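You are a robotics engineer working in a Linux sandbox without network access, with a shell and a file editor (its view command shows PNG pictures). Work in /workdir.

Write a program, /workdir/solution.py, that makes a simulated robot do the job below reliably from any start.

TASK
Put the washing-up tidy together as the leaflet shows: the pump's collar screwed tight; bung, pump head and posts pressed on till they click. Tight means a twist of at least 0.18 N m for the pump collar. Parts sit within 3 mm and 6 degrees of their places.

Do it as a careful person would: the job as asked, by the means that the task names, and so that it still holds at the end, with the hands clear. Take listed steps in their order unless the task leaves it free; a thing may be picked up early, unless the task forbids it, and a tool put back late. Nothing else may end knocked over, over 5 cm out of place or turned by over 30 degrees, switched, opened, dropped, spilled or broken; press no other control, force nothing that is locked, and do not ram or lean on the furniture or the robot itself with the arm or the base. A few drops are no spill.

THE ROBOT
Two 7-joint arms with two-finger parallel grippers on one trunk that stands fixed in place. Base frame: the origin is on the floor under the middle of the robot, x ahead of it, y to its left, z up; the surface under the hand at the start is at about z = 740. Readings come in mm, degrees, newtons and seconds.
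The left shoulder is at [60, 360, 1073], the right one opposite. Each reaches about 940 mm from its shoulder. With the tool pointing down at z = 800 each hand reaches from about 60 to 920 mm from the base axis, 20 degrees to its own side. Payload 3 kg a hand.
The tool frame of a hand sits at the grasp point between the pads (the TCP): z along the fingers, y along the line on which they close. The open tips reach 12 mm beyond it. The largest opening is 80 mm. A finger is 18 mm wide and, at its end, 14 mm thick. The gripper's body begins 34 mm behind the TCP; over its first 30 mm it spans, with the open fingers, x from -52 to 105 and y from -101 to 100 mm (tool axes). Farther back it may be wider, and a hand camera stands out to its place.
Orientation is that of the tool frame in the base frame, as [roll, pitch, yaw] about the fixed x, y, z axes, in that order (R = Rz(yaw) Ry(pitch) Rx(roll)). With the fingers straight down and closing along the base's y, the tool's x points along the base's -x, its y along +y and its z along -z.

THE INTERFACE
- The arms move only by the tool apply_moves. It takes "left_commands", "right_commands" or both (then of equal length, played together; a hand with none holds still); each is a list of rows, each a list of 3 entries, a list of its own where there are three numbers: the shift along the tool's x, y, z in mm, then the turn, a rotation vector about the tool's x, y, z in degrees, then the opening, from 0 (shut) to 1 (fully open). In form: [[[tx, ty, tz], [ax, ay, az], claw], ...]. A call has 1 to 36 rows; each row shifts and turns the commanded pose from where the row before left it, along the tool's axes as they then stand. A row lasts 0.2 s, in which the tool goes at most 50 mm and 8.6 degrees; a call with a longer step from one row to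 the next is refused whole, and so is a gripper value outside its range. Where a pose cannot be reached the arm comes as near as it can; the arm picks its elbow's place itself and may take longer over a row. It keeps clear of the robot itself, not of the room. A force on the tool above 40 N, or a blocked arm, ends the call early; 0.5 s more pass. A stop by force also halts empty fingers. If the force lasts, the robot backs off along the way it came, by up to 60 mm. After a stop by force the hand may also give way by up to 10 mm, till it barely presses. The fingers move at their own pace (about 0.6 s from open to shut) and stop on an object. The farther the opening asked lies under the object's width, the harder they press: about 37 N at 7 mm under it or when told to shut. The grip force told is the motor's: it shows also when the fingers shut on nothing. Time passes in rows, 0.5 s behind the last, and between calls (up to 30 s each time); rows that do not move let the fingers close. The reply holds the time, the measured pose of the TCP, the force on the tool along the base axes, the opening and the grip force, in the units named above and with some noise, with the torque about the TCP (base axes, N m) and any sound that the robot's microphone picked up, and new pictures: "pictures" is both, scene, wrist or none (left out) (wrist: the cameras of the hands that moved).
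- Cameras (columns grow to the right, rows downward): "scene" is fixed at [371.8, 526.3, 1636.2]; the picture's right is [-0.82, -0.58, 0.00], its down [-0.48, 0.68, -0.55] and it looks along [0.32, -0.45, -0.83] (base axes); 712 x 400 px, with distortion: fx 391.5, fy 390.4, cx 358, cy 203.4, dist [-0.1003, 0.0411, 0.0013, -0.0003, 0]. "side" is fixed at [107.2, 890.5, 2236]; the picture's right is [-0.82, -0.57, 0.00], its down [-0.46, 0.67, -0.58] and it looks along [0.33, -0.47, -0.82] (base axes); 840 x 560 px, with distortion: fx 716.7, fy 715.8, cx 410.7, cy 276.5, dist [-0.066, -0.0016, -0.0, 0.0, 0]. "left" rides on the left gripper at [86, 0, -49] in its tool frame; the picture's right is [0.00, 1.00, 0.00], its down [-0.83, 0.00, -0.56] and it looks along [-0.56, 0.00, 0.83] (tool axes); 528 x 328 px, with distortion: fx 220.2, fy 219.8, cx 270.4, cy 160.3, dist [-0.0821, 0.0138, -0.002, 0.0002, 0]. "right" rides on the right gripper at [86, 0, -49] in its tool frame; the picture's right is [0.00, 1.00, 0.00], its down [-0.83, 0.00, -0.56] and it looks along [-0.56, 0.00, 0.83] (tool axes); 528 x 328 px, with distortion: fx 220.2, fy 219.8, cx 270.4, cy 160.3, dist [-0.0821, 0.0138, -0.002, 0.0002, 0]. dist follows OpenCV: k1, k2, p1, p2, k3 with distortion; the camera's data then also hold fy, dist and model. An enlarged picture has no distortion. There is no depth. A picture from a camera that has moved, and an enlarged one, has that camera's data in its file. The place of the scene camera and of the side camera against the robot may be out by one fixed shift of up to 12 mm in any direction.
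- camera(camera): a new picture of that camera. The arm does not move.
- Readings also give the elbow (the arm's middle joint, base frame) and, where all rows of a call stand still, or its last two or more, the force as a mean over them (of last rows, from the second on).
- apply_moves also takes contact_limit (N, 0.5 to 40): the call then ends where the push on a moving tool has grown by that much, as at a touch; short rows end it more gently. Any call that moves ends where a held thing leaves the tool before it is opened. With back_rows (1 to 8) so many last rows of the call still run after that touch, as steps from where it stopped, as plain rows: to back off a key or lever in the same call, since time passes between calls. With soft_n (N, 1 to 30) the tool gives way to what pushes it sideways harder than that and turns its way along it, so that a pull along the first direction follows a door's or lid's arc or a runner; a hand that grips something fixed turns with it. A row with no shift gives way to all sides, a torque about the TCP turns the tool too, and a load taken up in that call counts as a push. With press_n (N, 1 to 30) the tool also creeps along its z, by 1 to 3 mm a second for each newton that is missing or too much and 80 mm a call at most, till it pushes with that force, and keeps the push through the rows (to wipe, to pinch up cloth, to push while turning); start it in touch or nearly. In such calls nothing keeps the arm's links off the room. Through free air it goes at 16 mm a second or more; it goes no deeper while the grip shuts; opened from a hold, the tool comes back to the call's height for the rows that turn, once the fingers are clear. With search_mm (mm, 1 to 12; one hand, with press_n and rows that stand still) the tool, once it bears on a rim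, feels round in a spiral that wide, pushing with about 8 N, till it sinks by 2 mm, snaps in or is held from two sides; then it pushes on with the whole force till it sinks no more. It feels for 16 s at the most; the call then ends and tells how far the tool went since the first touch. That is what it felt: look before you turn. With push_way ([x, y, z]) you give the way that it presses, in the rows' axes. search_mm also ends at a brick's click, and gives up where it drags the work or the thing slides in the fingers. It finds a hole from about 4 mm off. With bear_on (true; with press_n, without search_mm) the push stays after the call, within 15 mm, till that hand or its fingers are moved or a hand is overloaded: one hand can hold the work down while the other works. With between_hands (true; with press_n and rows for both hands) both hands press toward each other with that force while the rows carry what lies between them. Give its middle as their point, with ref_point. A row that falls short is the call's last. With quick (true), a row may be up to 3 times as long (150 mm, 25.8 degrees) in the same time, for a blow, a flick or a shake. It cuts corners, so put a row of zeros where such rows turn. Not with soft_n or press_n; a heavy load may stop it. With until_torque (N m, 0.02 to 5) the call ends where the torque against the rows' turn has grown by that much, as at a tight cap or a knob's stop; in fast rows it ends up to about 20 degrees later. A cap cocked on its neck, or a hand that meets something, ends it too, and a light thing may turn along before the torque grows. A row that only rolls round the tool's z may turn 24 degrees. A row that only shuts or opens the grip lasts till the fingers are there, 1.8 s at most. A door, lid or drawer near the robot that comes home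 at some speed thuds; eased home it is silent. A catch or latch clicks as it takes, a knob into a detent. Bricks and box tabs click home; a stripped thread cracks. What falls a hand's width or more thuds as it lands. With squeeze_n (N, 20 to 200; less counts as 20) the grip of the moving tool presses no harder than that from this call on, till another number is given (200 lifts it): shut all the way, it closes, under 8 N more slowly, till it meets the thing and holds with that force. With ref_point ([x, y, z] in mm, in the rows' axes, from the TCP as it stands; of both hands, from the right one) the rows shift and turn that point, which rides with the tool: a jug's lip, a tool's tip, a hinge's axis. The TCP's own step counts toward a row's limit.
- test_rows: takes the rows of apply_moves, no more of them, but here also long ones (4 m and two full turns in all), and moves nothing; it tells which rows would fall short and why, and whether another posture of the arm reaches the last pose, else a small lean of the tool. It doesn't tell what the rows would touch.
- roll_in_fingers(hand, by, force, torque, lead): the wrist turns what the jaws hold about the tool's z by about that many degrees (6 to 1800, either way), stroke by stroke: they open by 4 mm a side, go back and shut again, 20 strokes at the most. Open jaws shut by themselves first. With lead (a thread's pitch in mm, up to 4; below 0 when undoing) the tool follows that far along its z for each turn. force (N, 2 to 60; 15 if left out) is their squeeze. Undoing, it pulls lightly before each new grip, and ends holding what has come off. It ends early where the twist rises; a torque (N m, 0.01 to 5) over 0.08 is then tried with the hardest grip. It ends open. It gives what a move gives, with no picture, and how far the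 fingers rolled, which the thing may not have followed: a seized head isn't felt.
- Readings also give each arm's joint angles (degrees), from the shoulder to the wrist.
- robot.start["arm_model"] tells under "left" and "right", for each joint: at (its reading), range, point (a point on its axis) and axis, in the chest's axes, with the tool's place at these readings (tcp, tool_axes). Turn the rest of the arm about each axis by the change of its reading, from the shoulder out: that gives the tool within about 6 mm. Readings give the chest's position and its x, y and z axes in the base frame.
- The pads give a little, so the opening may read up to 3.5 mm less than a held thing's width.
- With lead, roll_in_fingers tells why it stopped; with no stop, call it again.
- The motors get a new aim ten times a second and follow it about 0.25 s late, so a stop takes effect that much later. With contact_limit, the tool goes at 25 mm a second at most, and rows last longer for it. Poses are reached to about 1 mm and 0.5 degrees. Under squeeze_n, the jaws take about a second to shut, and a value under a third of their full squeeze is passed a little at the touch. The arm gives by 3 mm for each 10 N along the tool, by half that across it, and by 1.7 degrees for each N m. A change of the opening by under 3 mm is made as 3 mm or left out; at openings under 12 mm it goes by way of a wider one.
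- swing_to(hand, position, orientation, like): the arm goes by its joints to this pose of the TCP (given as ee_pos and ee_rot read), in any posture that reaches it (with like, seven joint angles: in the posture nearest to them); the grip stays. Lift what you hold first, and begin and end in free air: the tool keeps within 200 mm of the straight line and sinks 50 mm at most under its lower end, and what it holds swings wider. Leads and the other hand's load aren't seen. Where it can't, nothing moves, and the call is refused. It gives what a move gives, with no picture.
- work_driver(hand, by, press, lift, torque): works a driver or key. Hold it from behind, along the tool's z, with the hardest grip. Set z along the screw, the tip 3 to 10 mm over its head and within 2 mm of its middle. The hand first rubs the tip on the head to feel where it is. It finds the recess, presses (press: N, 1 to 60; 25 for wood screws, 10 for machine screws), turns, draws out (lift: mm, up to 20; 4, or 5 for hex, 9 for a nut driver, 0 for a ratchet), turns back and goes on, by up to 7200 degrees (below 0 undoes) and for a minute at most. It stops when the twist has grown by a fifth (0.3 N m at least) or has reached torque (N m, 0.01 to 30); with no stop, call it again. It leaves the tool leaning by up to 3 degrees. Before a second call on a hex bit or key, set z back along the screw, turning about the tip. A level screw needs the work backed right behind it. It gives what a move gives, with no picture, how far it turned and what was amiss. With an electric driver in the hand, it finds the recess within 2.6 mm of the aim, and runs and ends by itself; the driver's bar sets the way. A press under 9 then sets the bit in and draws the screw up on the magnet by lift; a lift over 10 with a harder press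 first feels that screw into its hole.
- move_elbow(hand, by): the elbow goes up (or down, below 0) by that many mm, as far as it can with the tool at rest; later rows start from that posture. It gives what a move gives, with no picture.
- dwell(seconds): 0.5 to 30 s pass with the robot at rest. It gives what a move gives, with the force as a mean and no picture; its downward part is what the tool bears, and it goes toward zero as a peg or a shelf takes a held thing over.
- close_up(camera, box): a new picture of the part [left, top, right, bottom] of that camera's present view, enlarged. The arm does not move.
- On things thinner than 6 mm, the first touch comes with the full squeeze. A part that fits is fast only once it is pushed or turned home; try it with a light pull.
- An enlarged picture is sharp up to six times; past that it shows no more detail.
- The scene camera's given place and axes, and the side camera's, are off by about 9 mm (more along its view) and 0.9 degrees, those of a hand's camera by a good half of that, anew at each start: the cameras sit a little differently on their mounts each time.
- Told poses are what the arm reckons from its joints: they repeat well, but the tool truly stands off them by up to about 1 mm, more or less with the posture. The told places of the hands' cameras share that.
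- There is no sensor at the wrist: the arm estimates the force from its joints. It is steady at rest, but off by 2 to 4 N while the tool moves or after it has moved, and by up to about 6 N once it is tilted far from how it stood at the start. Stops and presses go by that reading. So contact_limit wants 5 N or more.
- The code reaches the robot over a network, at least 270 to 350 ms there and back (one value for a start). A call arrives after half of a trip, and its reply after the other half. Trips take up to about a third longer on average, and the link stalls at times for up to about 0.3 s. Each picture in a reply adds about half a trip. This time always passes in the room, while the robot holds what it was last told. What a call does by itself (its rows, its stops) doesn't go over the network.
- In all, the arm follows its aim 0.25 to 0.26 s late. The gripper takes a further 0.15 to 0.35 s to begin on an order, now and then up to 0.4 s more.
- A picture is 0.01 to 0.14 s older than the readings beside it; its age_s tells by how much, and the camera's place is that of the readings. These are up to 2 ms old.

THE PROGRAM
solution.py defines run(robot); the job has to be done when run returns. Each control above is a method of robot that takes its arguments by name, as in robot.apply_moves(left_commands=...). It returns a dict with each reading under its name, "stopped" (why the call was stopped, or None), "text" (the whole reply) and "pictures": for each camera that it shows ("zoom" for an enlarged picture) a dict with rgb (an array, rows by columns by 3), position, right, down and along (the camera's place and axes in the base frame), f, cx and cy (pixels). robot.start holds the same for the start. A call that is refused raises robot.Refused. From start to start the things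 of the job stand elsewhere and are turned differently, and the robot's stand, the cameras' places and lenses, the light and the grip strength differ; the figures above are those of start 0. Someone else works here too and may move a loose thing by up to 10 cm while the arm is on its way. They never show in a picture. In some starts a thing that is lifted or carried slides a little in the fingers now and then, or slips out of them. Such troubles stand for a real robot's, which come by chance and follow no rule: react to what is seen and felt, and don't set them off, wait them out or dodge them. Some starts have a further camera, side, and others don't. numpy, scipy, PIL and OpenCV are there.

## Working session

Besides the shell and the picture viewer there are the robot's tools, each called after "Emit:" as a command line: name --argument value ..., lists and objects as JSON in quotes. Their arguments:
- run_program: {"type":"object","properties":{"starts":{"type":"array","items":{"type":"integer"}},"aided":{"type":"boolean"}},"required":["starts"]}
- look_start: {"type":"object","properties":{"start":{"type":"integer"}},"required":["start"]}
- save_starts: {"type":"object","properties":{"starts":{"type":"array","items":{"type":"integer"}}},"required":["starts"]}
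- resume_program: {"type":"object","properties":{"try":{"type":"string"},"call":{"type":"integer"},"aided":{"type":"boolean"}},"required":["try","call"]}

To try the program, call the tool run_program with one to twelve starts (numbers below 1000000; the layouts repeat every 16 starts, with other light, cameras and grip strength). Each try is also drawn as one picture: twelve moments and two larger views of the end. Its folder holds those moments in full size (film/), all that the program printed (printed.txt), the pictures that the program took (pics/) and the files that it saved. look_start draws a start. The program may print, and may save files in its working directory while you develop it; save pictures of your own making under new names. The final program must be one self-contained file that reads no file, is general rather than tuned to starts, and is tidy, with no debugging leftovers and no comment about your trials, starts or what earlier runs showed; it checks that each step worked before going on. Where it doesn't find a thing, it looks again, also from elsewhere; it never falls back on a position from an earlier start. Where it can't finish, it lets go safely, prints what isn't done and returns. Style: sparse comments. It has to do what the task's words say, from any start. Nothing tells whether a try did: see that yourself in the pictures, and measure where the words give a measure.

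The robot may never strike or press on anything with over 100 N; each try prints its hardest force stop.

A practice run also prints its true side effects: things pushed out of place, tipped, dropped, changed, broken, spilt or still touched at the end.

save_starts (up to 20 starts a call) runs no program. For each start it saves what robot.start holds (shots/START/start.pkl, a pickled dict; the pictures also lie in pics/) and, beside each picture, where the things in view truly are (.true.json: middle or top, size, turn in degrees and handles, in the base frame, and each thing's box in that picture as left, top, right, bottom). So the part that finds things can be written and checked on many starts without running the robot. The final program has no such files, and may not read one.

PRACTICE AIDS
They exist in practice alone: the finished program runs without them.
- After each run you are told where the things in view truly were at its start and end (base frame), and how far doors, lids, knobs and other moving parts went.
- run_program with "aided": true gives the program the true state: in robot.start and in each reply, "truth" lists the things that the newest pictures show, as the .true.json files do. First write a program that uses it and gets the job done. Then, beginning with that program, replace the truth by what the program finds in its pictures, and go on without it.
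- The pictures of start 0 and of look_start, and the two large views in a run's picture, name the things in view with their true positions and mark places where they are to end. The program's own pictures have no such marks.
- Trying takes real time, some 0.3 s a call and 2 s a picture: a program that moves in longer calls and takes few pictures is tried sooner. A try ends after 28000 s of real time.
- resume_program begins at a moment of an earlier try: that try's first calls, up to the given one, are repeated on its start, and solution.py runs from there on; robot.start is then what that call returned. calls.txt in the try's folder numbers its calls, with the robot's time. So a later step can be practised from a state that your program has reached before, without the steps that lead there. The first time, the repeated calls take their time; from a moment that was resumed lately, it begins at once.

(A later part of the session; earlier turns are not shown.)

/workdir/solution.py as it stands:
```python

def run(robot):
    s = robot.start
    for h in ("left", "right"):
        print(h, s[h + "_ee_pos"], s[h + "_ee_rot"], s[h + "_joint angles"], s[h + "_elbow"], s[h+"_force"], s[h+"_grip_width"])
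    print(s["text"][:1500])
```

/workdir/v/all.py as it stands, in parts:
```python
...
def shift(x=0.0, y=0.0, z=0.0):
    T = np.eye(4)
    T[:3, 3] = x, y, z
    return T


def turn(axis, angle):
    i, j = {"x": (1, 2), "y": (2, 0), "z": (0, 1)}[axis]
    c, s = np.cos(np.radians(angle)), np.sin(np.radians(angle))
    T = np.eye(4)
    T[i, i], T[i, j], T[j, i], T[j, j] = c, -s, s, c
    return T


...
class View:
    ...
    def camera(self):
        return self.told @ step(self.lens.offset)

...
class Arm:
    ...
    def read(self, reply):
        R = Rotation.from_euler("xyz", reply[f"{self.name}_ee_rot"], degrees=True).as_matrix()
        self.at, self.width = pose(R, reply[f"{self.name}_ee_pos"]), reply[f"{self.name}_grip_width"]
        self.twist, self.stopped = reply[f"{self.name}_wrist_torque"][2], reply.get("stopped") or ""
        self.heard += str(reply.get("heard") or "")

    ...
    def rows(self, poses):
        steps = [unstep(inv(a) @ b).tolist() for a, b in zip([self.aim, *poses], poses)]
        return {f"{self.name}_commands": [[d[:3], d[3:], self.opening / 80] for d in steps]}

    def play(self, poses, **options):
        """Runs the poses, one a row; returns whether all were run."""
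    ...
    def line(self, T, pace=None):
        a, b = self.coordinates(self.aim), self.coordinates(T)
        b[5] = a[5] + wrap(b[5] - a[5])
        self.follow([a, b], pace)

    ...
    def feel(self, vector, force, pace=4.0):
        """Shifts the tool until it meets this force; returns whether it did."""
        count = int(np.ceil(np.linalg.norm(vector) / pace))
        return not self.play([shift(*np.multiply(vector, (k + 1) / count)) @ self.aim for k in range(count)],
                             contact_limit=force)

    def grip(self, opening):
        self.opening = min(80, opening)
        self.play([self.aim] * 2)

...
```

```bash
cd /workdir && for s in 17; do echo == $s; awk '/fit_part 1/{p=1} p' runs/016_start$s/log.txt | grep -v -e refit -e 'fetch =' -e 'bring ' -e 'secure' -e ' fetch ' -e ' pick [a-z]'| sed 's/stopped in row.*was asked.*/STOP/; s/stopped in row \([0-9]*\).*changed.*/STOP/' | cut -c1-170 ; done
```

```text
== 17
 225  388 fit_part 1
 225  388     fitting = (Move(18.8 left w28 <937.4 161.0 839.2 t40.0 y166.5> -> <720.0 165.0 738.3 t0.0 y-90.0>) False)  [11s]
 228  407       sight = True flask<938.1 160.9 738.3 t0.0 y15.7> truth-est [-1.1  0.1  0.9] tilt 0 dyaw 0.3 
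 234  416       ~ apply 9 [937.6 160.9 838.6] F [-0.8, -1.1, 1.4] T -0.04 w 42.3   
 236  420     pick = None w 27.2 
 236  420     set_down left (<720.0 165.0 738.3 t0.0 y-90.0>)
 239  427       inspect = v60 flask<720.8 165.4 763.0 t0.1 y-89.6> held [-0.9  0.3  1.1  0.1  0.3  0. ] m 0.82 truth-est [ 0.2 -0.3  0.2] tilt 0 dyaw -0.4 
 241  432       ~ apply 6.5 [720.8 164.6 838.4] F [-1.0, -0.9, 2.0] T -0.18 w 27.2   STOP
 244  436       sight = True flask<720.1 165.0 738.4 t0.1 y-90.5> truth-est [-0.2  0.1  0.8] tilt 0 dyaw 0.5 
 244  436 fit_part = False  [13s]
 244  436 fit_part 1
 244  436     fitting = (Move(1.7 left w56 <720.2 164.9 810.4 t0.1 y89.5> -> <621.4 6.1 753.0 t0.0 y-135.0>) True)  
 247  442       sight = True flask<720.8 164.7 738.4 t0.1 y-90.5> truth-est [-0.8  0.4  0.8] tilt 0 dyaw 0.5 
 253  451       ~ apply 9 [720.6 165.1 810.7] F [-0.9, -1.0, 0.7] T 0.16 w 70.2   
 255  455     pick = None w 55.9 
 255  455   insert left flask
 258  461     inspect = v63 flask<621.8 6.2 788.0 t0.3 y-134.9> held [-0.8  0.   1.2  0.   0.1  0. ] m 0.91 truth-est [-0.6 -0.1  0.3] tilt 0 dyaw -0.1 
 258  461     sight = True base<550.6 60.5 740.0 t0.0 y134.9> truth-est [ 0.4 -0.5 -0.5] tilt 0 dyaw 0.1 
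 260  464     ~ apply 8 [620.7   6.3 849.5] F [-0.2, -1.4, 0.3] T 0.05 w 55.9   
 265  471     ~ apply 11 [621.5   6.4 824. ] F [-1.3, -1.4, 6.3] T 0.07 w 55.9   
 265  471   insert = True  
 268  475     height = -0.39 flask<621.5 6.9 752.6 t0.0 y-134.9> m 0.94 truth-est [-0.5 -0.9 -0.4] tilt 0 dyaw -0.1 
 268  475 fit_part = True  [3s]
 268  475 fit_part 2
 268  475     fitting = (Move(1.2 left w15 <769.5 352.9 849.2 t0.0 y127.5> -> <621.4 6.9 767.0 t0.0 y-75.1>) True)  
 271  482       sight = True tube<769.6 353.0 749.2 t0.0 y7.5> truth-est [ 0.4 -1.  -0.2] tilt 0 dyaw 3.5 
 277  491       ~ apply 9 [769.6 352.9 849.4] F [-0.8, 0.0, 2.6] T 0.09 w 28.7   
 279  495     pick = None w 13.8 
 279  495   insert left tube
 282  502     inspect = v66 tube<620.7 7.3 860.5 t0.2 y-45.2> held [ 0.   0.   0.3 -0.   0.  -0. ] m 0.71 truth-est [ 0.1 -0.4 -0.5] tilt 0 dyaw 3.2 
 282  502     sight = True flask<621.5 7.2 753.0 t0.0 y-135.0> truth-est [-0.5 -1.2 -0.8] tilt 0 dyaw -0.0 
 284  506     ~ apply 8 [621.3   7.5 951.5] F [-1.0, -0.7, 1.9] T 0.11 w 13.8   
 289  516     ~ apply 11 [621.7   7.3 867.3] F [-1.8, -1.0, 10.3] T -0.03 w 13.8   
 289  516   insert = True  
 292  520     height = -0.15 tube<621.7 7.4 766.8 t0.2 y-45.3> m 0.65 truth-est [ 0.2 -0.5  0.2] tilt 0 dyaw 3.3 
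 292  520 fit_part = True  [3s]
 292  520 fit_part 3
 292  520     fitting = (Move(0.8 left w36 <674.0 470.8 763.5 t0.0 y142.5> -> <621.5 7.2 847.0 t0.0 y-90.1>) True)  
 295  526       sight = True collar<673.8 470.3 745.0 t0.0 y7.5> truth-est [ 0.2 -0.3  0. ] tilt 0 dyaw 3.5 
 301  536       ~ apply 9 [673.5 469.7 763.1] F [-0.2, 0.6, 1.7] T 0.06 w 49.6   
 303  540     pick = None w 35.0 
 303  540   insert left collar
 306  546     inspect = v69 collar<622.4 7.0 898.9 t0.3 y30.3> held [ 0.5  0.1 -0.2  0.   0.   0. ] m 0.77 truth-est [-0.4  0.   0.1] tilt 0 dyaw 2.7 
 306  546     sight = True flask<621.0 7.5 753.0 t0.0 y-134.9> truth-est [ 0.  -0.5 -0.8] tilt 0 dyaw -0.1 
 308  550     ~ apply 8 [621.    7.8 908. ] F [0.5, -0.1, 1.5] T 0.03 w 35.0   
 313  557     ~ apply 11 [621.2   7.3 864.9] F [0.4, 0.5, 8.2] T -0.04 w 35.0   
 313  557   insert = True  
 316  561     height = 8.92 collar<621.1 7.6 846.9 t0.0 y30.6> m 0.78 truth-est [-0.1 -0.6  0.1] tilt 0 dyaw 3.4 
 316  561     screw 3
 319  568       sight = True collar<621.4 7.8 846.9 t0.0 y30.6> truth-est [-0.4 -0.8  0.1] tilt 0 dyaw 3.4 
 325  606       ~ roll_  [620.9   6.2 863.5] F [-0.5, -1.0, -0.3] T 0.15 w 54.4  360.0 
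 331  642       ~ roll_  [621.7   7.1 861.9] F [-0.8, -1.0, 0.3] T 0.01 w 54.2  360.0 
 337  679       ~ roll_  [621.5   7.7 859.9] F [0.2, -0.9, 0.8] T -0.1 w 54.1  360.0 
 343  699       ~ roll_  [621.3   6.8 859.6] F [-0.7, 0.1, 0.5] T 0.09 w 53.6  22.0 the twist at the wrist rose to the torque asked for
 351  710       twist 0.0 43.5 [-0.4, -0.9, -0.4]
 352  711       twist 0.38 42.5 [-0.3, -2.3, -0.3]
 355  715     height = -0.01 collar<621.4 6.9 838.0 t0.1 y30.6> m 0.93 truth-est [-0.4  0.1  0. ] tilt 0 dyaw 6.4 
 355  715 fit_part = True  [5s]
 355  715 fit_part 4
 355  715     fitting = (Move(1.4 left w26 <644.7 360.4 768.0 t10.0 y104.9> -> <621.9 7.7 873.0 t0.0 y134.9>) True)  
 358  721       sight = True head<645.0 360.7 745.0 t0.0 y-179.9> truth-est [-0.  -0.7  0. ] tilt 0 dyaw -0.1 
 364  730       ~ apply 9 [645.3 360.9 767.6] F [-0.3, -0.9, 0.6] T 0.17 w 40.0   
 366  734     pick = None w 24.7 
 366  734   insert left head
 369  740     inspect = v74 head<621.3 6.8 898.2 t0.9 y135.5> held [-0.   0.6 -0.1 -0.6 -0.2  0.4] m 0.69 truth-est [-0.3  0.1 -0.4] tilt 0 dyaw 0.5 
 369  740     sight = True tube<621.2 6.6 767.0 t0.2 y-45.3> truth-est [-0.3 -0.7 -0. ] tilt 0 dyaw 1.3 
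 371  744     ~ apply 8 [622.    8.1 911.8] F [-0.7, -1.1, 0.9] T 0.22 w 24.7   
 376  750     ~ apply 11 [622.9   7.2 907.6] F [-0.3, -1.7, 0.3] T -0.1 w 24.7   STOP
 378  752     inspect = v75 head<622.1 6.6 888.9 t0.1 y135.2> held [ 0.   0.8  0.  -0.5 -0.3  0.5] m 0.70 truth-est [-0.2  0.2  0.1] tilt 1 dyaw -0.2 
 378  752     sight = True tube<621.4 6.5 767.0 t0.2 y-45.3> truth-est [-0.5 -0.6 -0. ] tilt 0 dyaw 2.3 
 380  755     ~ apply 8 [622.8   7.5 911.6] F [0.3, -1.1, 0.4] T 0.15 w 24.7   
 385  763     ~ apply 11 [622.2   7.2 896.9] F [-0.3, -1.8, 3.4] T -0.02 w 24.7   STOP
 385  763   insert = True  
 385  763   press left 6 28
 386  766     ~ apply 28 [622.4   6.6 895.5] F [-6.6, 1.1, 27.9] T 0.11 w 24.7 snap  
 387  768   press = True  
 390  772     height = -0.00 head<621.4 6.8 873.0 t0.0 y135.7> m 0.79 truth-est [-0.5 -0.1 -0. ] tilt 0 dyaw 0.3 
 390  772 fit_part = True  [2s]
 390  772 fit_part 5
 390  772     fitting = (None True)  [2s]
 390  772     fitting = (None True)  
 395  786       sight = True cup<770.9 -196.6 745.0 t0.0 y7.5> truth-est [ 0.1 -0.4  0.2] tilt 0 dyaw 0.5 
 401  796       ~ apply 9 [ 770.9 -196.7  806.7] F [-0.1, 1.7, -0.9] T 0.25 w 66.0   
 403  800     pick = None w 51.5 
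 403  800     set_down right (<450.0 -255.0 740.0 t0.0 y-60.0>)
 406  807       inspect = v78 cup<450.6 -255.8 763.3 t0.1 y-59.8> held [ 0.9  0.4 -0.2  0.  -0.1 -0. ] m 0.93 truth-est [ 0.3 -0.2 -0.2] tilt 0 dyaw 0.8 
 408  812       ~ apply 6.5 [ 450.4 -254.6  802.2] F [1.1, 1.3, 0.5] T 0.22 w 51.5   STOP
 411  816       sight = True cup<450.9 -254.8 740.0 t0.1 y-59.8> truth-est [ 0.1 -0.2  0.2] tilt 0 dyaw 0.8 
 411  816 fit_part = False  [5s]
 411  816 fit_part 5
 411  816     fitting = (Move(11.1 right w62 <683.6 -229.4 800.0 t38.0 y-81.3> -> <576.8 51.2 753.0 t0.0 y134.9>) True)  
 411  816     fitting = (None True)  
 414  824       sight = True divider<684.8 -229.3 745.0 t0.0 y98.0> truth-est [-0.8 -0.7  0.6] tilt 0 dyaw -0.0 
 420  834       ~ apply 9 [ 685.7 -229.2  799.4] F [-0.6, 2.0, 0.8] T 0.23 w 76.5   
 422  838     pick = None w 61.5 
 422  838   insert right divider
 426  848     inspect = v81 divider<577.0 51.1 788.0 t0.3 y135.0> held [-0.5 -0.2 -0.3 -0.1 -0.1 -0.1] m 0.90 truth-est [-0.1 -0.9  1.6] tilt 0 dyaw 0.0 
 426  848     sight = True base<550.6 60.9 740.0 t0.0 y135.1> truth-est [-0.6 -0.9 -0.5] tilt 0 dyaw -0.1 
 428  852     ~ apply 8 [576.3  51.4 835.6] F [-0.7, 1.7, -1.1] T 0.18 w 61.5   
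 433  858     ~ apply 11 [576.5  52.6 807.8] F [-1.1, 1.4, 0.1] T 0.08 w 61.5   STOP
 433  858   insert = True  
 436  862     height = 1.29 divider<576.7 51.8 754.3 t0.4 y135.1> m 0.97 truth-est [ 0.4  0.1 -0.7] tilt 0 dyaw -0.1 
 436  862 fit_part = True  [4s]
 436  862 fit_part 6
 436  862     fitting = (Move(14.9 right w62 <694.4 -297.5 801.0 t47.0 y-82.2> -> <541.4 87.0 753.0 t0.0 y135.1>) True)  
 439  870       sight = True divider<695.8 -308.6 745.0 t0.0 y98.0> truth-est [ 0.2 -0.4  0.6] tilt 0 dyaw 0.0 
 445  879       ~ apply 9 [ 695.5 -298.3  800.6] F [-1.4, 1.4, 0.9] T 0.16 w 75.5   
 447  884     pick = None w 61.4 
 447  884   insert right divider
 451  894     inspect = v84 divider<541.4 85.7 788.1 t0.2 y135.2> held [-0.3  0.  -0.  -0.   0.  -0. ] m 1.00 truth-est [-0.3  0.2  0.5] tilt 0 dyaw -0.2 
 451  894     sight = True base<550.3 60.5 740.0 t0.0 y135.1> truth-est [-0.3 -0.5 -0.5] tilt 0 dyaw -0.1 
 453  898     ~ apply 8 [532.9  94.5 835.8] F [-1.4, 1.7, -0.6] T 0.16 w 61.4   
 458  904     ~ apply 11 [533.9  94.4 808.4] F [-1.4, 1.7, 6.6] T 0.23 w 61.4   
 458  904   insert = True  
 461  909     height = -0.01 divider<541.2 86.5 753.0 t0.2 y134.9> m 0.67 truth-est [ 0.7 -0.6  0.6] tilt 0 dyaw 0.1 
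 461  909 fit_part = True  [2s]
 461  909 fit_part 7
 461  909     fitting = (Move(1.5 right w52 <451.0 -254.8 802.0 t10.1 y-164.8> -> <496.5 131.2 753.0 t0.0 y60.1>) True)  
 464  916       sight = True cup<451.1 -254.6 740.0 t0.1 y-59.8> truth-est [-0.1 -0.4  0.2] tilt 0 dyaw 0.8 
 470  926       ~ apply 9 [ 450.6 -253.8  801.3] F [0.7, 2.2, 0.4] T 0.15 w 66.5   
 472  930     pick = None w 51.5 
 472  930   insert right cup
 475  937     inspect = v87 cup<497.6 130.2 775.4 t0.2 y14.9> held [ 0.4 -0.5  0.2  0.1 -0.1 -0. ] m 0.92 truth-est [ 0.5 -1.1 -0.2] tilt 0 dyaw 1.1 
 475  937     sight = True base<550.5 60.8 740.0 t0.0 y135.0> truth-est [-0.5 -0.8 -0.5] tilt 0 dyaw -0.0 
 477  941     ~ apply 8 [496.9 131.8 827.6] F [0.7, 0.7, 0.6] T 0.15 w 51.5   
 482  948     ~ apply 11 [497.3 131.7 814.3] F [0.4, 0.6, 1.4] T 0.05 w 51.5   STOP
 482  948   insert = True  
 485  952     height = -0.27 cup<496.9 131.3 752.7 t0.1 y14.8> m 0.98 truth-est [ 0.  -0.3  0.4] tilt 0 dyaw 0.2 
 485  952 fit_part = True  
 485  952 fit_part 8
 485  952     fitting = (Move(1.8 right w13 <803.3 -283.6 884.0 t0.0 y-142.5> -> <595.1 -43.2 754.5 t0.0 y105.0>) True)  
 485  952     fitting = (Move(1.8 right w13 <811.3 -337.9 884.0 t0.0 y-157.5> -> <595.1 -43.2 754.5 t0.0 y120.0>) True)  
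 488  961       sight = True post<804.5 -282.5 745.0 t0.1 y7.5> truth-est [-0.5 -1.4  0.5] tilt 0 dyaw 0.5 
 494  970       ~ apply 9 [ 804.7 -281.6  884. ] F [0.6, 1.3, 0.4] T 0.16 w 27.5   
 496  974     pick = None w 12.2 
 496  974   insert right post
 499  980     inspect = v90 post<595.5 -43.9 778.2 t0.3 y0.1> held [ 0.4 -0.6  0.4 -0.1 -0.1  0. ] m 0.84 truth-est [-0.6 -0.4  0.3] tilt 0 dyaw 0.9 
 499  980     sight = True base<550.7 61.3 740.0 t0.0 y134.9> truth-est [-0.7 -1.3 -0.5] tilt 0 dyaw 0.1 
 501  983     ~ apply 8 [595.9 -42.1 908.3] F [2.2, 1.5, -0.9] T 0.12 w 12.2   
 506  991     ~ apply 11 [595.4 -41.  893.7] F [2.3, 1.6, 1.0] T 0.05 w 12.2   STOP
 506  991   insert = True  
 506  991   press right 6 28
 507  994     ~ apply 28 [596.  -41.9 892.1] F [0.3, 0.0, 0.6] T 0.09 w 12.2 snap  STOP
 507  994   press = True  
 510  998     height = -0.84 post<595.0 -42.8 753.7 t0.1 y0.1> m 0.90 truth-est [ 0.1 -1.   0.8] tilt 0 dyaw 0.9 
 510  998 fit_part = True  [4s]
 510  998 fit_part 9
 510  998     fitting = (Move(2.2 right w13 <811.3 -337.9 884.0 t0.0 y-157.5> -> <446.8 106.0 754.5 t0.0 y119.9>) True)  
 513 1004       sight = True post<812.3 -337.2 745.0 t0.1 y7.5> truth-est [-1.3 -0.7  0.5] tilt 0 dyaw 0.5 
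 519 1013       ~ apply 9 [ 812.5 -337.9  883.9] F [1.1, 0.5, 0.3] T 0.19 w 26.2   
 521 1016     pick = None w 11.9 
 521 1016   insert right post
 525 1027     inspect = v93 post<447.2 105.9 778.4 t0.1 y150.0> held [-0.   0.1  0.3 -0.   0.  -0. ] m 0.85 truth-est [ 0.9 -0.9  1.1] tilt 0 dyaw -0.0 
 525 1027     sight = True base<549.7 60.6 740.0 t0.0 y134.7> truth-est [ 0.3 -0.6 -0.5] tilt 0 dyaw 0.3 
 527 1031     ~ apply 8 [446.  105.8 908.1] F [1.1, 1.6, -0.1] T 0.01 w 11.9   
 532 1038     ~ apply 11 [446.2 106.4 893.3] F [0.4, 0.5, 8.4] T 0.18 w 11.9   
 532 1038   insert = True  
 532 1038   press right 6 28
 533 1041     ~ apply 28 [445.9 106.2 887. ] F [-2.1, -6.9, 27.5] T 0.1 w 11.9 snap  
 534 1043   press = True  
 537 1047     height = -0.84 post<445.8 105.3 753.7 t0.1 y150.0> m 0.91 truth-est [ 1.1 -0.2  0.8] tilt 0 dyaw -0.0 
 537 1047 fit_part = True  [2s]
 537 1047 fit_part 10
 537 1047     fitting = (Move(1.9 left w18 <495.1 -127.9 754.3 t2.7 y150.2> -> <519.8 31.0 903.0 t0.0 y134.7>) True)  
 542 1059       sight = True bar<495.6 -128.3 745.8 t2.5 y150.2> truth-est [ 0.7 -0.7 -0.8] tilt 3 dyaw -0.2 
 548 1068       ~ apply 9 [ 495.  -127.9  754.5] F [-0.7, -0.7, 1.6] T 0.05 w 31.6   
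 550 1072     pick = None w 17.2 
 550 1072   insert left bar
 553 1078     inspect = v96 bar<520.0 30.8 928.9 t0.3 y135.0> held [-0.  -0.2 -0.6  0.   0.1 -0. ] m 0.93 truth-est [ 0.  -0.8  0.1] tilt 1 dyaw -0.0 
 553 1078     sight = True base<551.1 60.5 740.0 t0.0 y134.8> truth-est [-1.1 -0.5 -0.5] tilt 0 dyaw 0.2 
 555 1082     ~ apply 8 [521.1  30.9 930.2] F [0.2, -0.2, 1.0] T 0.11 w 17.2   
 560 1089     ~ apply 11 [521.2  30.7 911.3] F [-1.2, 0.3, 5.7] T 0.05 w 17.2   
 560 1089   insert = True  
 563 1093     height = -0.39 bar<521.3 31.0 902.6 t0.0 y134.6> m 0.89 truth-est [ 0.6 -1.  -0.6] tilt 0 dyaw 0.4 
 563 1093 fit_part = True  
 566 1098 sight = True base<550.6 60.9 740.0 t0.0 y134.9> truth-est [ 0.4 -0.9 -0.5] tilt 0 dyaw 0.1 
 571 1108 sight = True base<550.2 60.3 740.0 t0.0 y134.8> truth-est [ 0.8 -0.3 -0.5] tilt 0 dyaw 0.2 
 573 1114 cpu 120
```

```bash
cd /workdir && f(){ grep -v -e 'fetch =' -e 'bring ' -e 'secure' -e ' fetch ' | sed 's/stopped in row \([0-9]*\).*changed.*/STOP/' | cut -c1-200; }; echo == 17; awk '/centre_base/{p=1} /fit_part 0/{p=0} p' runs/016_start17/log.txt | f; echo == 19;  awk '/centre_base/{p=1} /fit_part 0/{p=0} p' runs/016_start19/log.txt | f; awk '/fit_part 7/{p=1} p' runs/016_start19/log.txt | f; grep -h -e twist -e roll_ runs/016_start1[89]/log.txt; echo; grep -e 'pump tray' runs/016_start18/log.txt
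```

```text
== 17
  58   73 centre_base
  58   73   pick base<710.1 36.1 740.0 t0.0 y80.7> Move(0.7 right w69 <717.9 9.5 775.0 t10.0 y-99.3> -> <550.0 60.0 740.0 t0.0 y135.0>)
  61  106       refit base 0.12/0.31 moved [-0.7 -0.2  0.   0.   0.   0.1]
  61  106     sight = False base<710.1 36.1 740.0 t0.0 y80.7> truth-est [56.9 -4.1 -0.5] tilt 0 dyaw -11.7 
  61  106     seek base<710.1 36.1 740.0 t0.0 y80.7>
  69  120       search = (0.99 <765.2 32.5 740.0 t0.0 y69.4>) base [3s]
  69  120     TROUBLE the base was not where it had been seen
  69  120 centre_base
  69  120   pick base<765.2 32.5 740.0 t0.0 y69.4> Move(3.6 right w69 <767.6 4.9 775.0 t20.0 y-110.6> -> <550.0 60.0 740.0 t0.0 y135.0>)
  74  133       refit base 0.75/0.61 moved [ 0.5 -1.   0.   0.   0.   0.2]
  74  133     sight = True base<766.3 32.6 740.0 t0.0 y69.5> truth-est [ 0.7 -0.6 -0.5] tilt 0 dyaw -0.5 
  80  143     ~ apply 9 [769.1   5.4 775.4] F [1.6, 0.8, 0.4] T 0.25 w 80.1   
  82  147   pick = None w 69.0 
  82  147   set_down right (<550.0 60.0 740.0 t0.0 y135.0>)
  85  153     inspect = v35 base<550.1 59.6 763.5 t0.3 y134.9> held [ 0.1  0.   0.2  0.  -0.1  0. ] m 0.72 truth-est [ 0.9 -0.5  0. ] tilt 0 dyaw 0.1 
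  87  159     ~ apply 6.5 [576.3  51.4 775.7] F [1.3, -0.3, -0.3] T 0.43 w 69.0   STOP
  90  163       refit base 0.77/0.66 moved [-0.5 -0.2  0.3 -0.1 -0.   0.2]
  90  163     sight = True base<550.7 60.3 740.0 t0.0 y135.1> truth-est [ 0.3 -0.3 -0.5] tilt 0 dyaw -0.1 
  90  163 recalibrate
  90  163   calibrate <550.7 60.3 740.0 t0.0 y135.1> (175 300) 5
 130  222   calibrate = <550.7 60.5 740.0 t0.0 y134.9>  [5s]
 130  222 recalibrate = None [0.92, -4.28, 4.13, -0.11, 0.13, 0.01] [2.81, 0.54, -0.45, 0.76, -0.11, -0.11]truth-est [ 0.3 -0.5 -0.5] tilt 0 dyaw 0.1 [5s]
== 19
  58   75 centre_base
  58   75   pick base<699.2 1.6 740.0 t0.0 y-131.1> Move(2.1 left w69 <706.6 28.3 775.0 t10.0 y-131.1> -> <490.0 0.0 740.0 t0.0 y90.0>)
  63  115       refit base 0.79/0.78 moved [-0.7  0.6  0.   0.   0.   0. ]
  63  115     sight = True base<700.1 1.7 740.0 t0.0 y-131.1> truth-est [-0.1  0.3 -0.5] tilt 0 dyaw 0.1 
  69  124     ~ apply 9 [709.1  30.7 788. ] F [-0.4, 0.0, 1.8] T 0.08 w 79.9   STOP
  71  127     seek base<700.1 1.7 740.0 t0.0 y-131.1>
  77  136       search = (1.10 <632.9 23.3 740.0 t0.0 y-133.0>) base [2s]
  77  136     TROUBLE the hand missed the base
  77  136 centre_base
  77  136   pick base<632.9 23.3 740.0 t0.0 y-133.0> Move(1.9 left w69 <641.2 49.7 775.0 t10.0 y-133.0> -> <490.0 0.0 740.0 t0.0 y90.0>)
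  80  144       refit base 0.80/0.80 moved [-0.6  1.3  0.   0.   0.  -0. ]
  80  144     sight = True base<634.3 22.8 740.0 t0.0 y-133.0> truth-est [-0.3  0.2 -0.5] tilt 0 dyaw 0.0 
  86  153     ~ apply 9 [642.8  48.7 775.2] F [-0.5, 0.9, 0.8] T -0.03 w 79.9   
  88  158   pick = None w 69.2 
  88  158   set_down left (<490.0 0.0 740.0 t0.0 y90.0>)
  92  169     inspect = v35 base<489.7 0.6 764.5 t0.2 y90.5> held [ 0.3  0.2  0.4 -0.  -0.1  0.1] m 0.87 truth-est [ 0.3 -0.7 -0. ] tilt 0 dyaw -0.5 
  94  174     ~ apply 6.5 [501.9 -24.9 775.6] F [-0.2, 0.2, -5.5] T 0.01 w 69.2   STOP
  97  178       refit base 0.81/0.79 moved [ 0.  -0.1  0.2 -0.2 -0.  -0.1]
  97  178     sight = True base<489.7 0.3 740.0 t0.0 y90.2> truth-est [ 1.3 -0.3 -0.5] tilt 0 dyaw -0.2 
  97  178 recalibrate
  97  178   calibrate <489.7 0.3 740.0 t0.0 y90.2> (175 300) 5
 135  228   calibrate = <490.1 0.0 740.0 t0.0 y90.2>  [5s]
 135  228 recalibrate = None [2.23, 2.83, -3.48, -0.74, -0.18, 0.16] [1.39, 1.5, 3.54, -0.12, 0.72, -0.21]truth-est [ 0.9 -0.  -0.5] tilt 0 dyaw -0.2 [5s]
 503  998 fit_part 7
 503  998     fitting = (Move(0.1 right w52 <675.3 30.0 802.0 t0.1 y-135.1> -> <503.6 87.4 753.0 t0.0 y89.1>) True)  
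 503  998     pick cup<675.4 30.1 740.0 t0.1 y44.9> Move(0.1 right w52 <675.3 30.0 802.0 t0.1 y-135.1> -> <503.6 87.4 753.0 t0.0 y89.1>)
 506 1003         refit cup 0.96/0.22 moved [ 0.1  0.2 -0.  -0.   0.   0. ]
 506 1003       sight = True cup<675.3 30.3 739.9 t0.1 y44.9> truth-est [ 0.7 -0.3  0.2] tilt 0 dyaw 2.1 
 512 1013       ~ apply 9 [674.8  29.9 801.4] F [-0.6, -0.8, 0.7] T 0.28 w 66.4   
 514 1016     pick = None w 50.4 
 514 1016   insert right cup
 517 1022     inspect = v87 cup<503.1 87.2 775.2 t0.1 y89.4> held [ 0.3  0.2  0.  -0.   0.  -0. ] m 0.97 truth-est [ 0.8 -0.2 -0. ] tilt 0 dyaw 1.6 
 517 1022       refit base 0.84/0.54 moved [ 0.5  0.1  0.   0.   0.  -0. ]
 517 1022     sight = True base<490.3 0.1 740.0 t0.0 y89.1> truth-est [ 0.7 -0.1 -0.5] tilt 0 dyaw -0.1 
 519 1025     ~ apply 8 [503.5  86.5 828.8] F [-1.0, -0.2, 1.7] T 0.24 w 50.4   
 524 1032     ~ apply 11 [504.   87.4 814.7] F [-2.1, -3.1, 9.2] T 0.49 w 50.4   
 524 1032   insert = True  
 527 1036     height = -0.47 cup<503.5 88.0 752.5 t0.1 y89.5> m 0.97 truth-est [ 0.5 -0.1  0.6] tilt 0 dyaw 1.5 
 527 1036 fit_part = True  
 527 1036 fit_part 8
 527 1036     fitting = (Move(2.6 right w13 <850.3 -435.7 884.0 t10.0 y172.5> -> <446.6 -104.2 754.5 t0.0 y134.1>) True)  
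 527 1036     fitting = (Move(2.9 right w13 <845.4 -490.5 884.0 t10.0 y-172.5> -> <446.6 -104.2 754.5 t0.0 y119.1>) True)  
 527 1036     pick post<850.3 -435.8 745.0 t0.0 y7.5> Move(2.6 right w13 <850.3 -435.7 884.0 t10.0 y172.5> -> <446.6 -104.2 754.5 t0.0 y134.1>)
 530 1043         refit post 0.91/0.70 moved [-0.2 -0.3  0.  -0.   0.   0. ]
 530 1043       sight = True post<850.1 -436.1 745.0 t0.0 y7.5> truth-est [-0.1  0.1  0.5] tilt 0 dyaw 1.5 
 536 1053       ~ apply 9 [ 850.1 -435.5  884.6] F [-0.2, -0.5, 0.3] T 0.24 w 27.4   
 538 1057     pick = None w 12.2 
 538 1057   insert right post
 541 1065     inspect = v90 post<446.5 -104.5 778.2 t0.1 y134.3> held [ 0.3  1.   0.4  0.2 -0.1 -0. ] m 0.84 truth-est [ 0.6 -0.6  1.3] tilt 0 dyaw 1.7 
 541 1065       refit base 0.72/0.30 moved [0.  0.5 0.  0.  0.  0.1]
 541 1065     sight = True base<489.8 0.1 740.0 t0.0 y89.2> truth-est [ 1.2 -0.1 -0.5] tilt 0 dyaw -0.2 
 543 1068     ~ apply 8 [ 447.1 -104.   908.6] F [0.2, -1.8, 1.0] T 0.27 w 12.2   
 544 1071     ~ apply 11 [ 447.7 -103.2  893.6] F [-1.5, -1.6, 10.8] T 0.22 w 12.3   
 544 1071   insert = True  
 544 1071   press right 6 28
 545 1075     ~ apply 28 [ 447.5 -103.7  884.5] F [-9.7, -4.9, 30.7] T 0.23 w 12.3 snap  
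 546 1076   press = True  
 549 1080     height = -0.98 post<446.6 -104.1 753.5 t0.0 y134.2> m 0.92 truth-est [0.4 0.1 1. ] tilt 0 dyaw 1.8 
 549 1080 fit_part = True  [2s]
 549 1080 fit_part 9
 549 1080     fitting = (Move(3.1 right w13 <845.4 -490.5 884.0 t10.0 y172.5> -> <449.3 105.7 754.5 t0.0 y104.2>) True)  
 549 1080     pick post<845.4 -490.5 745.0 t0.0 y7.5> Move(3.1 right w13 <845.4 -490.5 884.0 t10.0 y172.5> -> <449.3 105.7 754.5 t0.0 y104.2>)
 552 1088         refit post 0.89/0.59 moved [-0.7 -0.1  0.  -0.   0.   0. ]
 552 1088       sight = True post<844.7 -490.7 745.0 t0.0 y7.5> truth-est [-0.7  0.7  0.5] tilt 0 dyaw 1.5 
 558 1097       ~ apply 9 [ 845.1 -490.6  883.8] F [-0.4, 0.0, 0.6] T 0.27 w 26.3   
 560 1101     pick = None w 12.3 
 560 1101   insert right post
 564 1112     inspect = v93 post<448.9 105.4 777.8 t0.1 y164.0> held [ 0.3  0.5  0.3  0.1 -0.  -0. ] m 0.86 truth-est [ 1.2 -0.2  0.7] tilt 0 dyaw 2.0 
 564 1112       refit base 0.72/0.77 moved [ 0.1 -0.5  0.   0.   0.  -0.1]
 564 1112     sight = True base<490.3 0.2 740.0 t0.0 y89.1> truth-est [ 0.7 -0.2 -0.5] tilt 0 dyaw -0.1 
 566 1116     ~ apply 8 [449.9 106.7 908.1] F [-1.2, 0.0, -0.3] T 0.2 w 12.3   
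 571 1123     ~ apply 11 [450.7 107.  893.3] F [-1.8, -0.1, 2.0] T 0.18 w 12.3   STOP
 571 1123   insert = True  
 571 1123   press right 6 28
 572 1126     ~ apply 28 [450.5 107.1 891.9] F [-1.2, -0.8, 1.1] T 0.26 w 12.3 snap  STOP
 572 1126   press = True  
 575 1130     height = -0.99 post<450.2 106.1 753.5 t0.1 y163.8> m 0.93 truth-est [ 0.7 -0.2  1. ] tilt 0 dyaw 2.2 
 575 1130 fit_part = True  [2s]
 575 1130 fit_part 10
 575 1130     fitting = (Move(2.0 right w18 <571.1 -297.4 759.6 t7.7 y174.5> -> <448.3 0.9 903.0 t0.0 y-90.9>) True)  
 575 1130     pick bar<571.7 -298.1 745.9 t3.7 y174.9> Move(2.0 right w18 <571.1 -297.4 759.6 t7.7 y174.5> -> <448.3 0.9 903.0 t0.0 y-90.9>)
 578 1139         refit bar 0.96/0.59 moved [ 0.4 -0.2 -0.5 -0.3 -0.2  0.1]
 578 1139       sight = True bar<571.3 -297.8 745.4 t3.3 y175.0> truth-est [0.9 0.6 0.6] tilt 3 dyaw -0.0 
 584 1149       ~ apply 9 [ 571.2 -297.1  758.7] F [-0.6, 0.1, 0.1] T 0.24 w 32.3   
 586 1152     pick = None w 17.2 
 586 1152   insert right bar
 589 1161     inspect = v96 bar<447.1 0.4 928.8 t0.1 y-91.4> held [-0.  -0.  -0.4  0.   0.  -0.3] m 0.88 truth-est [-0.1  0.6  1.2] tilt 2 dyaw -0.6 
 589 1161       refit base 0.69/0.35 moved [ 0.  -0.3  0.   0.   0.   0.2]
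 589 1161     sight = True base<490.6 0.3 740.0 t0.0 y89.3> truth-est [ 0.4 -0.3 -0.5] tilt 0 dyaw -0.3 
 591 1165     ~ apply 8 [448.4   1.1 934.8] F [-0.5, -0.4, 0.1] T 0.25 w 17.2   
 596 1172     ~ apply 11 [448.6   1.4 915.4] F [-0.3, -1.8, 6.0] T 0.21 w 17.2   
 596 1172   insert = True  
 599 1177     height = -1.61 bar<447.9 0.8 901.4 t0.1 y-91.0> m 0.99 truth-est [0.1 0.2 0.6] tilt 0 dyaw 0.0 
 599 1177 fit_part = True  
 604 1188   refit base 0.71/0.61 moved [ 0.2 -0.3  0.   0.   0.  -0.2]
 604 1188 sight = True base<490.9 0.4 740.0 t0.0 y89.1> truth-est [ 0.1 -0.4 -0.5] tilt 0 dyaw -0.1 
 607 1194   refit base 0.76/0.70 moved [0.2 0.3 0.  0.  0.  0.1]
 607 1194 sight = True base<490.5 0.6 740.0 t0.0 y89.2> truth-est [ 0.5 -0.6 -0.5] tilt 0 dyaw -0.2 
 609 1199 cpu 122
 323  586       ~ roll_  [637.7  88.  863.4] F [0.1, -0.3, -0.3] T 0.09 w 54.3  360.0 
 329  622       ~ roll_  [638.   88.7 860.2] F [0.3, -0.4, 0.2] T 0.04 w 54.3  360.0 
 335  659       ~ roll_  [637.8  88.7 857.3] F [-0.4, -1.5, -0.2] T -0.08 w 54.3  360.0 
 341  678       ~ roll_  [638.1  89.1 857.2] F [-0.3, 0.3, 0.8] T 0.01 w 53.8  22.0 the twist at the wrist rose to the torque asked for
 345  686       twist -0.04 88.5 [0.7, -0.7, -0.3]
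 346  687       twist -0.05 86.6 [0.3, 0.2, -0.3]
 347  688       twist 0.19 85.8 [1.0, 0.0, 0.1]
 348  690       twist 0.41 84.4 [0.5, -0.3, 0.0]
 367  686       ~ roll_  [502.4 -87.3 862.5] F [-0.8, 0.5, -0.8] T 0.27 w 53.5  360.0 
 373  722       ~ roll_  [501.7 -88.2 859.5] F [0.4, 1.2, -0.9] T 0.11 w 53.5  360.0 
 379  759       ~ roll_  [502.1 -88.  857.2] F [-1.1, 1.2, 0.5] T 0.18 w 53.5  360.0 
 385  778       ~ roll_  [501.2 -87.1 858.1] F [0.0, -1.3, -1.1] T 0.32 w 52.6  11.0 the twist at the wrist rose to the torque asked for
 393  790       twist 0.19 -91.3 [-0.8, -1.9, 0.3]
 394  792       twist 0.34 -93.0 [-1.3, -3.4, 0.9]
 395  793       twist 0.49 -94.2 [-1.3, -1.7, 0.5]
 396  795       twist 0.38 -95.7 [-0.7, -1.6, 1.0]
 397  796       twist 0.48 -97.2 [-0.4, -1.4, 0.8]
 398  798       twist 0.32 -99.2 [0.1, -1.6, 0.7]
 399  799       twist 0.35 -100.6 [-0.4, -1.9, 0.8]
 400  800       twist 0.5 -101.6 [-0.7, -1.8, 1.0]
 401  802       twist 0.63 -103.0 [-0.3, -2.5, 1.3]

  58   76   search = (0.94 <648.8 501.8 740.0 t0.0 y-89.8>) pump tray [4s]
            pump tray<648.8 501.8 740.0 t0.0 y-89.8>
```

```bash
cd /workdir && cat > x.py <<'E'

def run(robot):
    np.set_printoptions(suppress=True, precision=1)
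    arm = Arm(robot, "left"); arm.opening = 0
    def tr(r):
        for t in r.get("truth") or []:
            if "bung" in t["name"] or "base" in t["name"]: print("   ", t["name"], t["centre"], t["tilt"], t["yaw"])
    def js(r, h): print(r["clock"], h, r[h + "_ee_pos"], r[h + "_ee_rot"], r[h + "_joint angles"], r[h + "_elbow"], r[h+"_force"], r["stopped"])
    s = robot.start
    r = robot.swing_to(hand="right", position=s["right_ee_pos"], orientation=s["right_ee_rot"], like=[0, -20, 0, 140, 0, 60, 0]); js(r, "right"); print(r["text"][-400:])
    r = robot.apply_moves(**arm.rows([shift(z=-1.2 * (k + 1)) @ arm.aim for k in range(12)]), contact_limit=28, pictures="wrist")
    arm.read(r); arm.aim = arm.at; js(r, "left"); print(r.get("heard")); tr(r)
    arm.grip(27)
    arm.play([arm.aim @ shift(z=-10 * k) for k in range(1, 8)])
    arm.play([shift(z=30 * k) @ arm.aim for k in range(1, 8)])
    r = robot.dwell(seconds=0.5); js(r, "left")
    try:
        r = robot.move_elbow(hand="left", by=300); js(r, "left"); print(r["text"][-300:])
    except robot.Refused as e: print(e)
    r = robot.swing_to(hand="left", position=r["left_ee_pos"], orientation=r["left_ee_rot"], like=[0, 0, 0, 130, 0, 60, -45]); js(r, "left"); print(r["text"][-400:])
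    arm.read(r); arm.aim = arm.at
    arm.line(shift(478, -83, 860) @ turn("z", -30) @ DOWN); arm.grip(0)
    arm.line(shift(478, -83, 810) @ turn("z", -30) @ DOWN)
    arm.feel([0, 0, -24], 7); print(arm.at[:3, 3])
    print(arm.feel([0, 0, -15], 33, 1.2), arm.at[:3, 3], arm.heard)
    arm.aim = arm.at
    arm.line(shift(z=70) @ arm.aim); arm.grip(60)
    r = robot.camera(camera="left"); tr(r)
E
cat src/[a-z]_*.py x.py > solution.py
```

```text
(no output)
```

Emit:
resume_program --try "016_start16" --call 219 --aided true

```text
start 16: the program ran to its end; ended at 442 s after 16 calls; force stops 0; side effects: none; picture: runs/021_start16/film.png
truly, at the start (base frame, mm): tidy base middle [735.0, 61.0, 758.0], turned -176.0 degrees; square soap flask middle [853.0, 253.0, 788.0], turned -67.0 degrees; pump tube middle [826.0, 386.0, 809.0], turned -100.0 degrees; sponge divider middle [730.0, -200.0, 777.0], turned -98.0 degrees; sponge divider middle [718.0, -279.0, 777.0], turned -98.0 degrees; brush holder middle [822.0, -193.0, 784.0], turned -98.0 degrees; bamboo bar middle [725.0, -43.0, 746.0], turned 2.0 degrees; pump collar middle [731.0, 508.0, 754.0], turned 165.0 degrees; pump head middle [708.0, 452.0, 759.0], turned -100.0 degrees; drain bung middle [772.0, 405.0, 754.0], turned -176.0 degrees; rail post middle [828.0, -285.0, 827.0], turned -98.0 degrees; rail post middle [820.0, -340.0, 827.0], turned -98.0 degrees; rail insert middle [739.0, -242.0, 749.0], turned -98.0 degrees; pump insert middle [761.0, 448.0, 785.0], turned -100.0 degrees
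truly, at the end (base frame, mm): tidy base middle [490.0, -83.0, 758.0], turned -90.0 degrees; square soap flask middle [853.0, 253.0, 788.0], turned -67.0 degrees; pump tube middle [826.0, 386.0, 809.0], turned -100.0 degrees; sponge divider middle [730.0, -200.0, 777.0], turned -98.0 degrees; sponge divider middle [718.0, -279.0, 777.0], turned -98.0 degrees; brush holder middle [822.0, -193.0, 784.0], turned -98.0 degrees; bamboo bar middle [725.0, -43.0, 746.0], turned 2.0 degrees; pump collar middle [731.0, 508.0, 754.0], turned 165.0 degrees; pump head middle [708.0, 452.0, 759.0], turned -100.0 degrees; drain bung middle [478.0, -82.0, 767.0], turned 15.0 degrees; rail post middle [828.0, -285.0, 827.0], turned -98.0 degrees; rail post middle [820.0, -340.0, 827.0], turned -98.0 degrees; rail insert middle [739.0, -242.0, 749.0], turned -98.0 degrees
403.0 right [468.8, -479.5, 1099.8] [-179.8, 0.1, 179.7] [-5.0, -22.9, -10.2, 137.8, -4.6, 64.7, -12.2] [11.0, -370.0, 1396.0] [1.1, 0.3, 1.7] None
, 1066.0]
right_ee_pos: [468.8, -479.5, 1099.8]
right_ee_rot: [-179.8, 0.1, 179.7]
right_force: [1.1, 0.3, 1.7]
right_wrist_torque: [0.08, 0.12, 0.01]
right_grip_width: 79.9
right_gripper_force: 0.1
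right_joint angles: [-5.0, -22.9, -10.2, 137.8, -4.6, 64.7, -12.2]
right_elbow: [11.0, -370.0, 1396.0]
chest position: [0.0, 0.1, 1072.9]
chest axes: [[1.0, 0.0, 0.0], [0.0, 1.0, 0.0], [0.0, 0.0, 1.0]]
406.2 left [484.4, -77.6, 779.8] [176.2, 38.4, 27.3] [158.4, -87.3, -108.6, 98.7, -49.0, 63.0, -91.3] [383.1, 403.9, 1062.0] [-0.1, 3.5, 20.7] None
snap
    tidy base [490.0, -83.0, 758.0] 0 -90.0
    drain bung [477.0, -83.0, 768.0] 7 15.0
414.6 left [518.4, -55.7, 1036.5] [176.5, 38.0, 27.5] [153.9, -72.1, -89.5, 93.6, -34.5, 82.8, -86.4] [365.9, 418.0, 1171.2] [-0.7, 0.4, -1.7] None
416.4 left [518.6, -55.8, 1036.7] [176.5, 38.1, 27.5] [163.3, -39.2, -118.0, 95.3, 3.0, 74.7, -110.1] [301.0, 355.8, 1293.0] [-0.8, 0.2, -0.9] None
t_wrist_torque: [0.01, -0.07, 0.03]
right_grip_width: 79.9
right_gripper_force: 0.0
right_joint angles: [-5.0, -23.0, -10.3, 138.0, -4.3, 64.5, -12.4]
right_elbow: [10.0, -370.1, 1395.9]
chest position: [-0.1, 0.0, 1072.9]
chest axes: [[1.0, 0.0001, 0.0001], [-0.0001, 1.0, 0.0], [-0.0001, 0.0, 1.0]]
422.6 left [518.5, -55.8, 1037.2] [176.9, 37.9, 27.5] [-12.0, 35.0, 55.2, 94.9, 8.4, 75.6, -113.6] [288.9, 339.1, 1305.0] [-1.5, 1.1, -0.9] None
1305.0]
right_ee_pos: [469.0, -480.0, 1099.7]
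right_ee_rot: [-180.0, 0.3, 179.7]
right_force: [-0.3, 0.9, 0.0]
right_wrist_torque: [-0.1, -0.12, 0.05]
right_grip_width: 79.9
right_gripper_force: 0.0
right_joint angles: [-5.0, -23.0, -10.3, 138.0, -4.3, 64.4, -12.4]
right_elbow: [10.0, -370.1, 1395.9]
chest position: [0.0, 0.1, 1072.9]
chest axes: [[1.0, 0.0, 0.0], [0.0, 1.0, 0.0], [0.0, 0.0, 1.0]]
[478.7 -84.6 792. ]
True [479.  -84.4 791.9] snap
    tidy base [490.0, -83.0, 758.0] 0 -90.0
    drain bung [478.0, -82.0, 767.0] 0 15.0
```

```bash
cd /workdir && cat t14.py; cat lib.py; cat t13.py; cat ed.py
```

```text
# replays the first survey of runs with the final calibration
from pl import *
W={}
_s=Bench.search
def srch(self,scan,kind,rests,but=None):
    r=_s(self,scan,kind,rests,but); W.setdefault(kind.name,[]).append(('!' if len(rests) and rests[0] else '')+'%.2f'%r[0]); return r
Bench.search=srch
def replay(run):
    V,L=views(run); vs=[V[k] for k in range(1,25)]
    for h in L: L[h].offset=[v.d['offset'] for v in V.values() if v.d['hand']==h and v.n>30][0]
    truth={}
    for v in vs:
        for t in v.d['truth']:
            if t['name'] in NM: truth[t['name'],tuple(np.round(np.array(t['centre'])/10))]=t
    job=job_at(run,31); job.sweep=lambda:vs; job.sweeps=1; t0=time.time(); W.clear(); job.survey(); out=[]
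    for t in truth.values():
        c=job.bench.named(NM[t['name']]); 
        if not c: out.append('MISSING '+t['name']); continue
        d=min([np.array(t['centre'])-th.middle for th in c],key=np.linalg.norm)
        out.append('%s %.0f'%(NM[t['name']],np.linalg.norm(d))+(' %s'%np.round(d) if np.linalg.norm(d)>5 and t['name']!='tidy leaflet' else ''))
    g=np.mgrid[200:1200:5,-700:800:5].reshape(2,-1).T; g=g[job.bench.margin(g)>0]
    print(run,'%.0fs'%(time.time()-t0),', '.join(sorted(out)),'| table',g.min(0),g.max(0),show(job.bench.named('leaflet')[0]))
    print('     ',' '.join(k+' '+'/'.join(v) for k,v in W.items()))
    pickle.dump([(t.kind.name,t.pose) for t in job.bench.things],open(f'v/bench_{run}.pkl','wb'))
for run in sys.argv[1:]: replay(run)
import glob,pickle,json,time,os
os.environ['OMP_NUM_THREADS']='1'
exec(compile(''.join(open(f).read() for f in sorted(glob.glob('/workdir/src/[a-z]_*.py'))),'/workdir/v/all.py','exec'))
open('/workdir/v/all.py','w').write(''.join(open(f).read() for f in sorted(glob.glob('/workdir/src/[a-z]_*.py'))))
np.set_printoptions(suppress=True,precision=2,linewidth=200)
SH={'tidy base':BASE,'square soap flask':FLASK,'pump tube':TUBE,'sponge divider':DIVIDER,'brush holder':CUP,'bamboo bar':BAR,'pump collar':COLLAR,'pump head':HEAD,'drain bung':BUNG,'rail post':POST,'pump insert':PUMP_TRAY,'rail insert':RAIL_TRAY,'tidy leaflet':LEAFLET}
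def overlay(v,items,sc=1,col=(255,0,255),name='',others=()):
    im=cv2.resize(v.rgb[:,:,::-1],None,fx=sc,fy=sc,interpolation=cv2.INTER_CUBIC)
    for sh,T in items:
        _,uv,_=v.outline(sh,T,others,1500)
        for u in np.round((uv+.5)*sc-.5).astype(int): im[u[1]:u[1]+1+(sc>1.6),u[0]:u[0]+1+(sc>1.6)]=col
    im=im[::-1,::-1].copy(); cv2.putText(im,name,(3,14),0,.5,(0,255,255),1)
    return im
def sheet(ims,cols,f='/workdir/v/a.png'):
    ims=list(ims)
    while len(ims)%cols: ims.append(ims[0]*0)
    cv2.imwrite(f,np.vstack([np.hstack(ims[i:i+cols]) for i in range(0,len(ims),cols)]))
def load(run):
    S=pickle.load(open(f'/workdir/runs/{run}/shots.pkl','rb')); L={h:Lens() for h in('left','right')}; V={}; tr={}
    for k,p in S.items():
        if 'dist' in p: continue
        V[k]=View(p,L[p['hand']],[(fingers(round(p['ws'][p['hand']])-1),p['tool'])] if 'ws' in p else [])
        for t in p.get('truth') or []: tr[(t['name'],tuple(np.round(np.array(t['centre'])/20)))]=t
    return V,L,[t for t in tr.values() if t['name'] in SH]
def truepose(t,tilt=None):
    sh=SH[t['name']]; T=turn('z',t['yaw']); mid=sh.middle.copy()
    if t['name']=='pump head': mid=np.array([0,-13,14])
    if t['name']=='tidy leaflet': mid=np.array([0,0,133])
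    if tilt is not None: T=T@tilt
    return shift(*(np.array(t['centre'])-T[:3,:3]@mid))@T
NM={'tidy base':'base','square soap flask':'flask','pump tube':'tube','sponge divider':'divider','brush holder':'cup','bamboo bar':'bar','pump collar':'collar','pump head':'head','drain bung':'bung','rail post':'post','pump insert':'pump tray','rail insert':'rail tray','tidy leaflet':'leaflet'}
def views(run):
    out={}; f=open(glob.glob(f'/workdir/runs/{run}*')[0]+'/views.pkl','rb'); L={h:Lens() for h in('left','right')}
    while True:
        try: d=pickle.load(f)
        except EOFError: break
        d['pic']['rgb']=cv2.imdecode(d['jpg'],1); v=View(d['pic'],L[d['hand']],[(fingers(round(d['width'])),d['at'])]); v.d=d; v.n=len(out)+1; out[v.n]=v
        L[d['hand']].offset=d['offset']
        if d['wood'] is not None: L[d['hand']].wood=d['wood']
    return out,L
MN={v:k for k,v in NM.items()}
from pl import *
ims=[]
for run,name,rests,cnt in (('015_start20','bung',[0,1],12),('015_start16','bar',[0],10)):
    V,L=views(run); vs=[V[k] for k in range(1,25)]
    for h in L: L[h].offset=[v.d['offset'] for v in V.values() if v.d['hand']==h and v.n>30][0]
    print({h:L[h].offset for h in L},{h:[v.d['offset'] for v in V.values() if v.d['hand']==h][-1] for h in L})
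    job=job_at(run,31); b=job.bench; b.things=[Thing(KINDS[k],T) for k,T in pickle.load(open(f'v/bench_{run}.pkl','rb')) if k!=name]
    scan=Scan(vs,*TABLE_AREA); kind=KINDS[name]
    t=[t for v in vs for t in v.d['truth'] if NM.get(t['name'])==name][0]; print(t['centre'],t['yaw'],t['tilt'])
    Tt=shift(*t['centre'][:2],745 if name=='bung' else 740)@turn('z',t['yaw']+90*(name=='bung'))@kind.rests[rests[-1]]
    for T in [Tt]+list(itertools.islice(scan.guesses(kind,rests),cnt)):
        sv=showing(vs,kind.shape,T); r=b.refit(sv,kind,T,10,None,True)
        print(show(T),b.vacant(kind,T,None),[v.n for v in sv],show(r[0]),np.round(r[1:],2), np.round([v.match(kind.shape,r[0],b.solids())[0] for v in sv],2))
        if T is Tt:
            for v in (sv*4)[:4]:
                s=4 if name=='bung' else 1.3
                im=overlay(v,[(kind.shape,r[0])],s,others=b.solids()); u=((v.size-1-v.project(r[0][:3,3]))*s).astype(int).clip(0,np.array(im.shape[1::-1])); im=np.pad(im,((150,150),(150,150),(0,0)))
                ims.append(im[u[1]:u[1]+300,u[0]:u[0]+300])
    del V,vs,scan
sheet(ims,4)
def sub(p,*pairs):
    p='/workdir/'+(p if p.endswith('.py') else __import__('glob').glob('/workdir/src/'+p+'_*.py')[0][9:])
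    s=open(p).read()
    for a,b in zip(pairs[::2],pairs[1::2]):
        assert s.count(a)==1,(s.count(a),a)
        s=s.replace(a,b)
    open(p,'w').write(s)
def between(p,a,b,new):
    p='/workdir/'+(p if p.endswith('.py') else __import__('glob').glob('/workdir/src/'+p+'_*.py')[0][9:])
    s=open(p).read(); assert s.count(a)==1,(s.count(a),a); i=s.index(a); j=s.index(b,i) if b else len(s)
    open(p,'w').write(s[:i]+new+s[j:])
```

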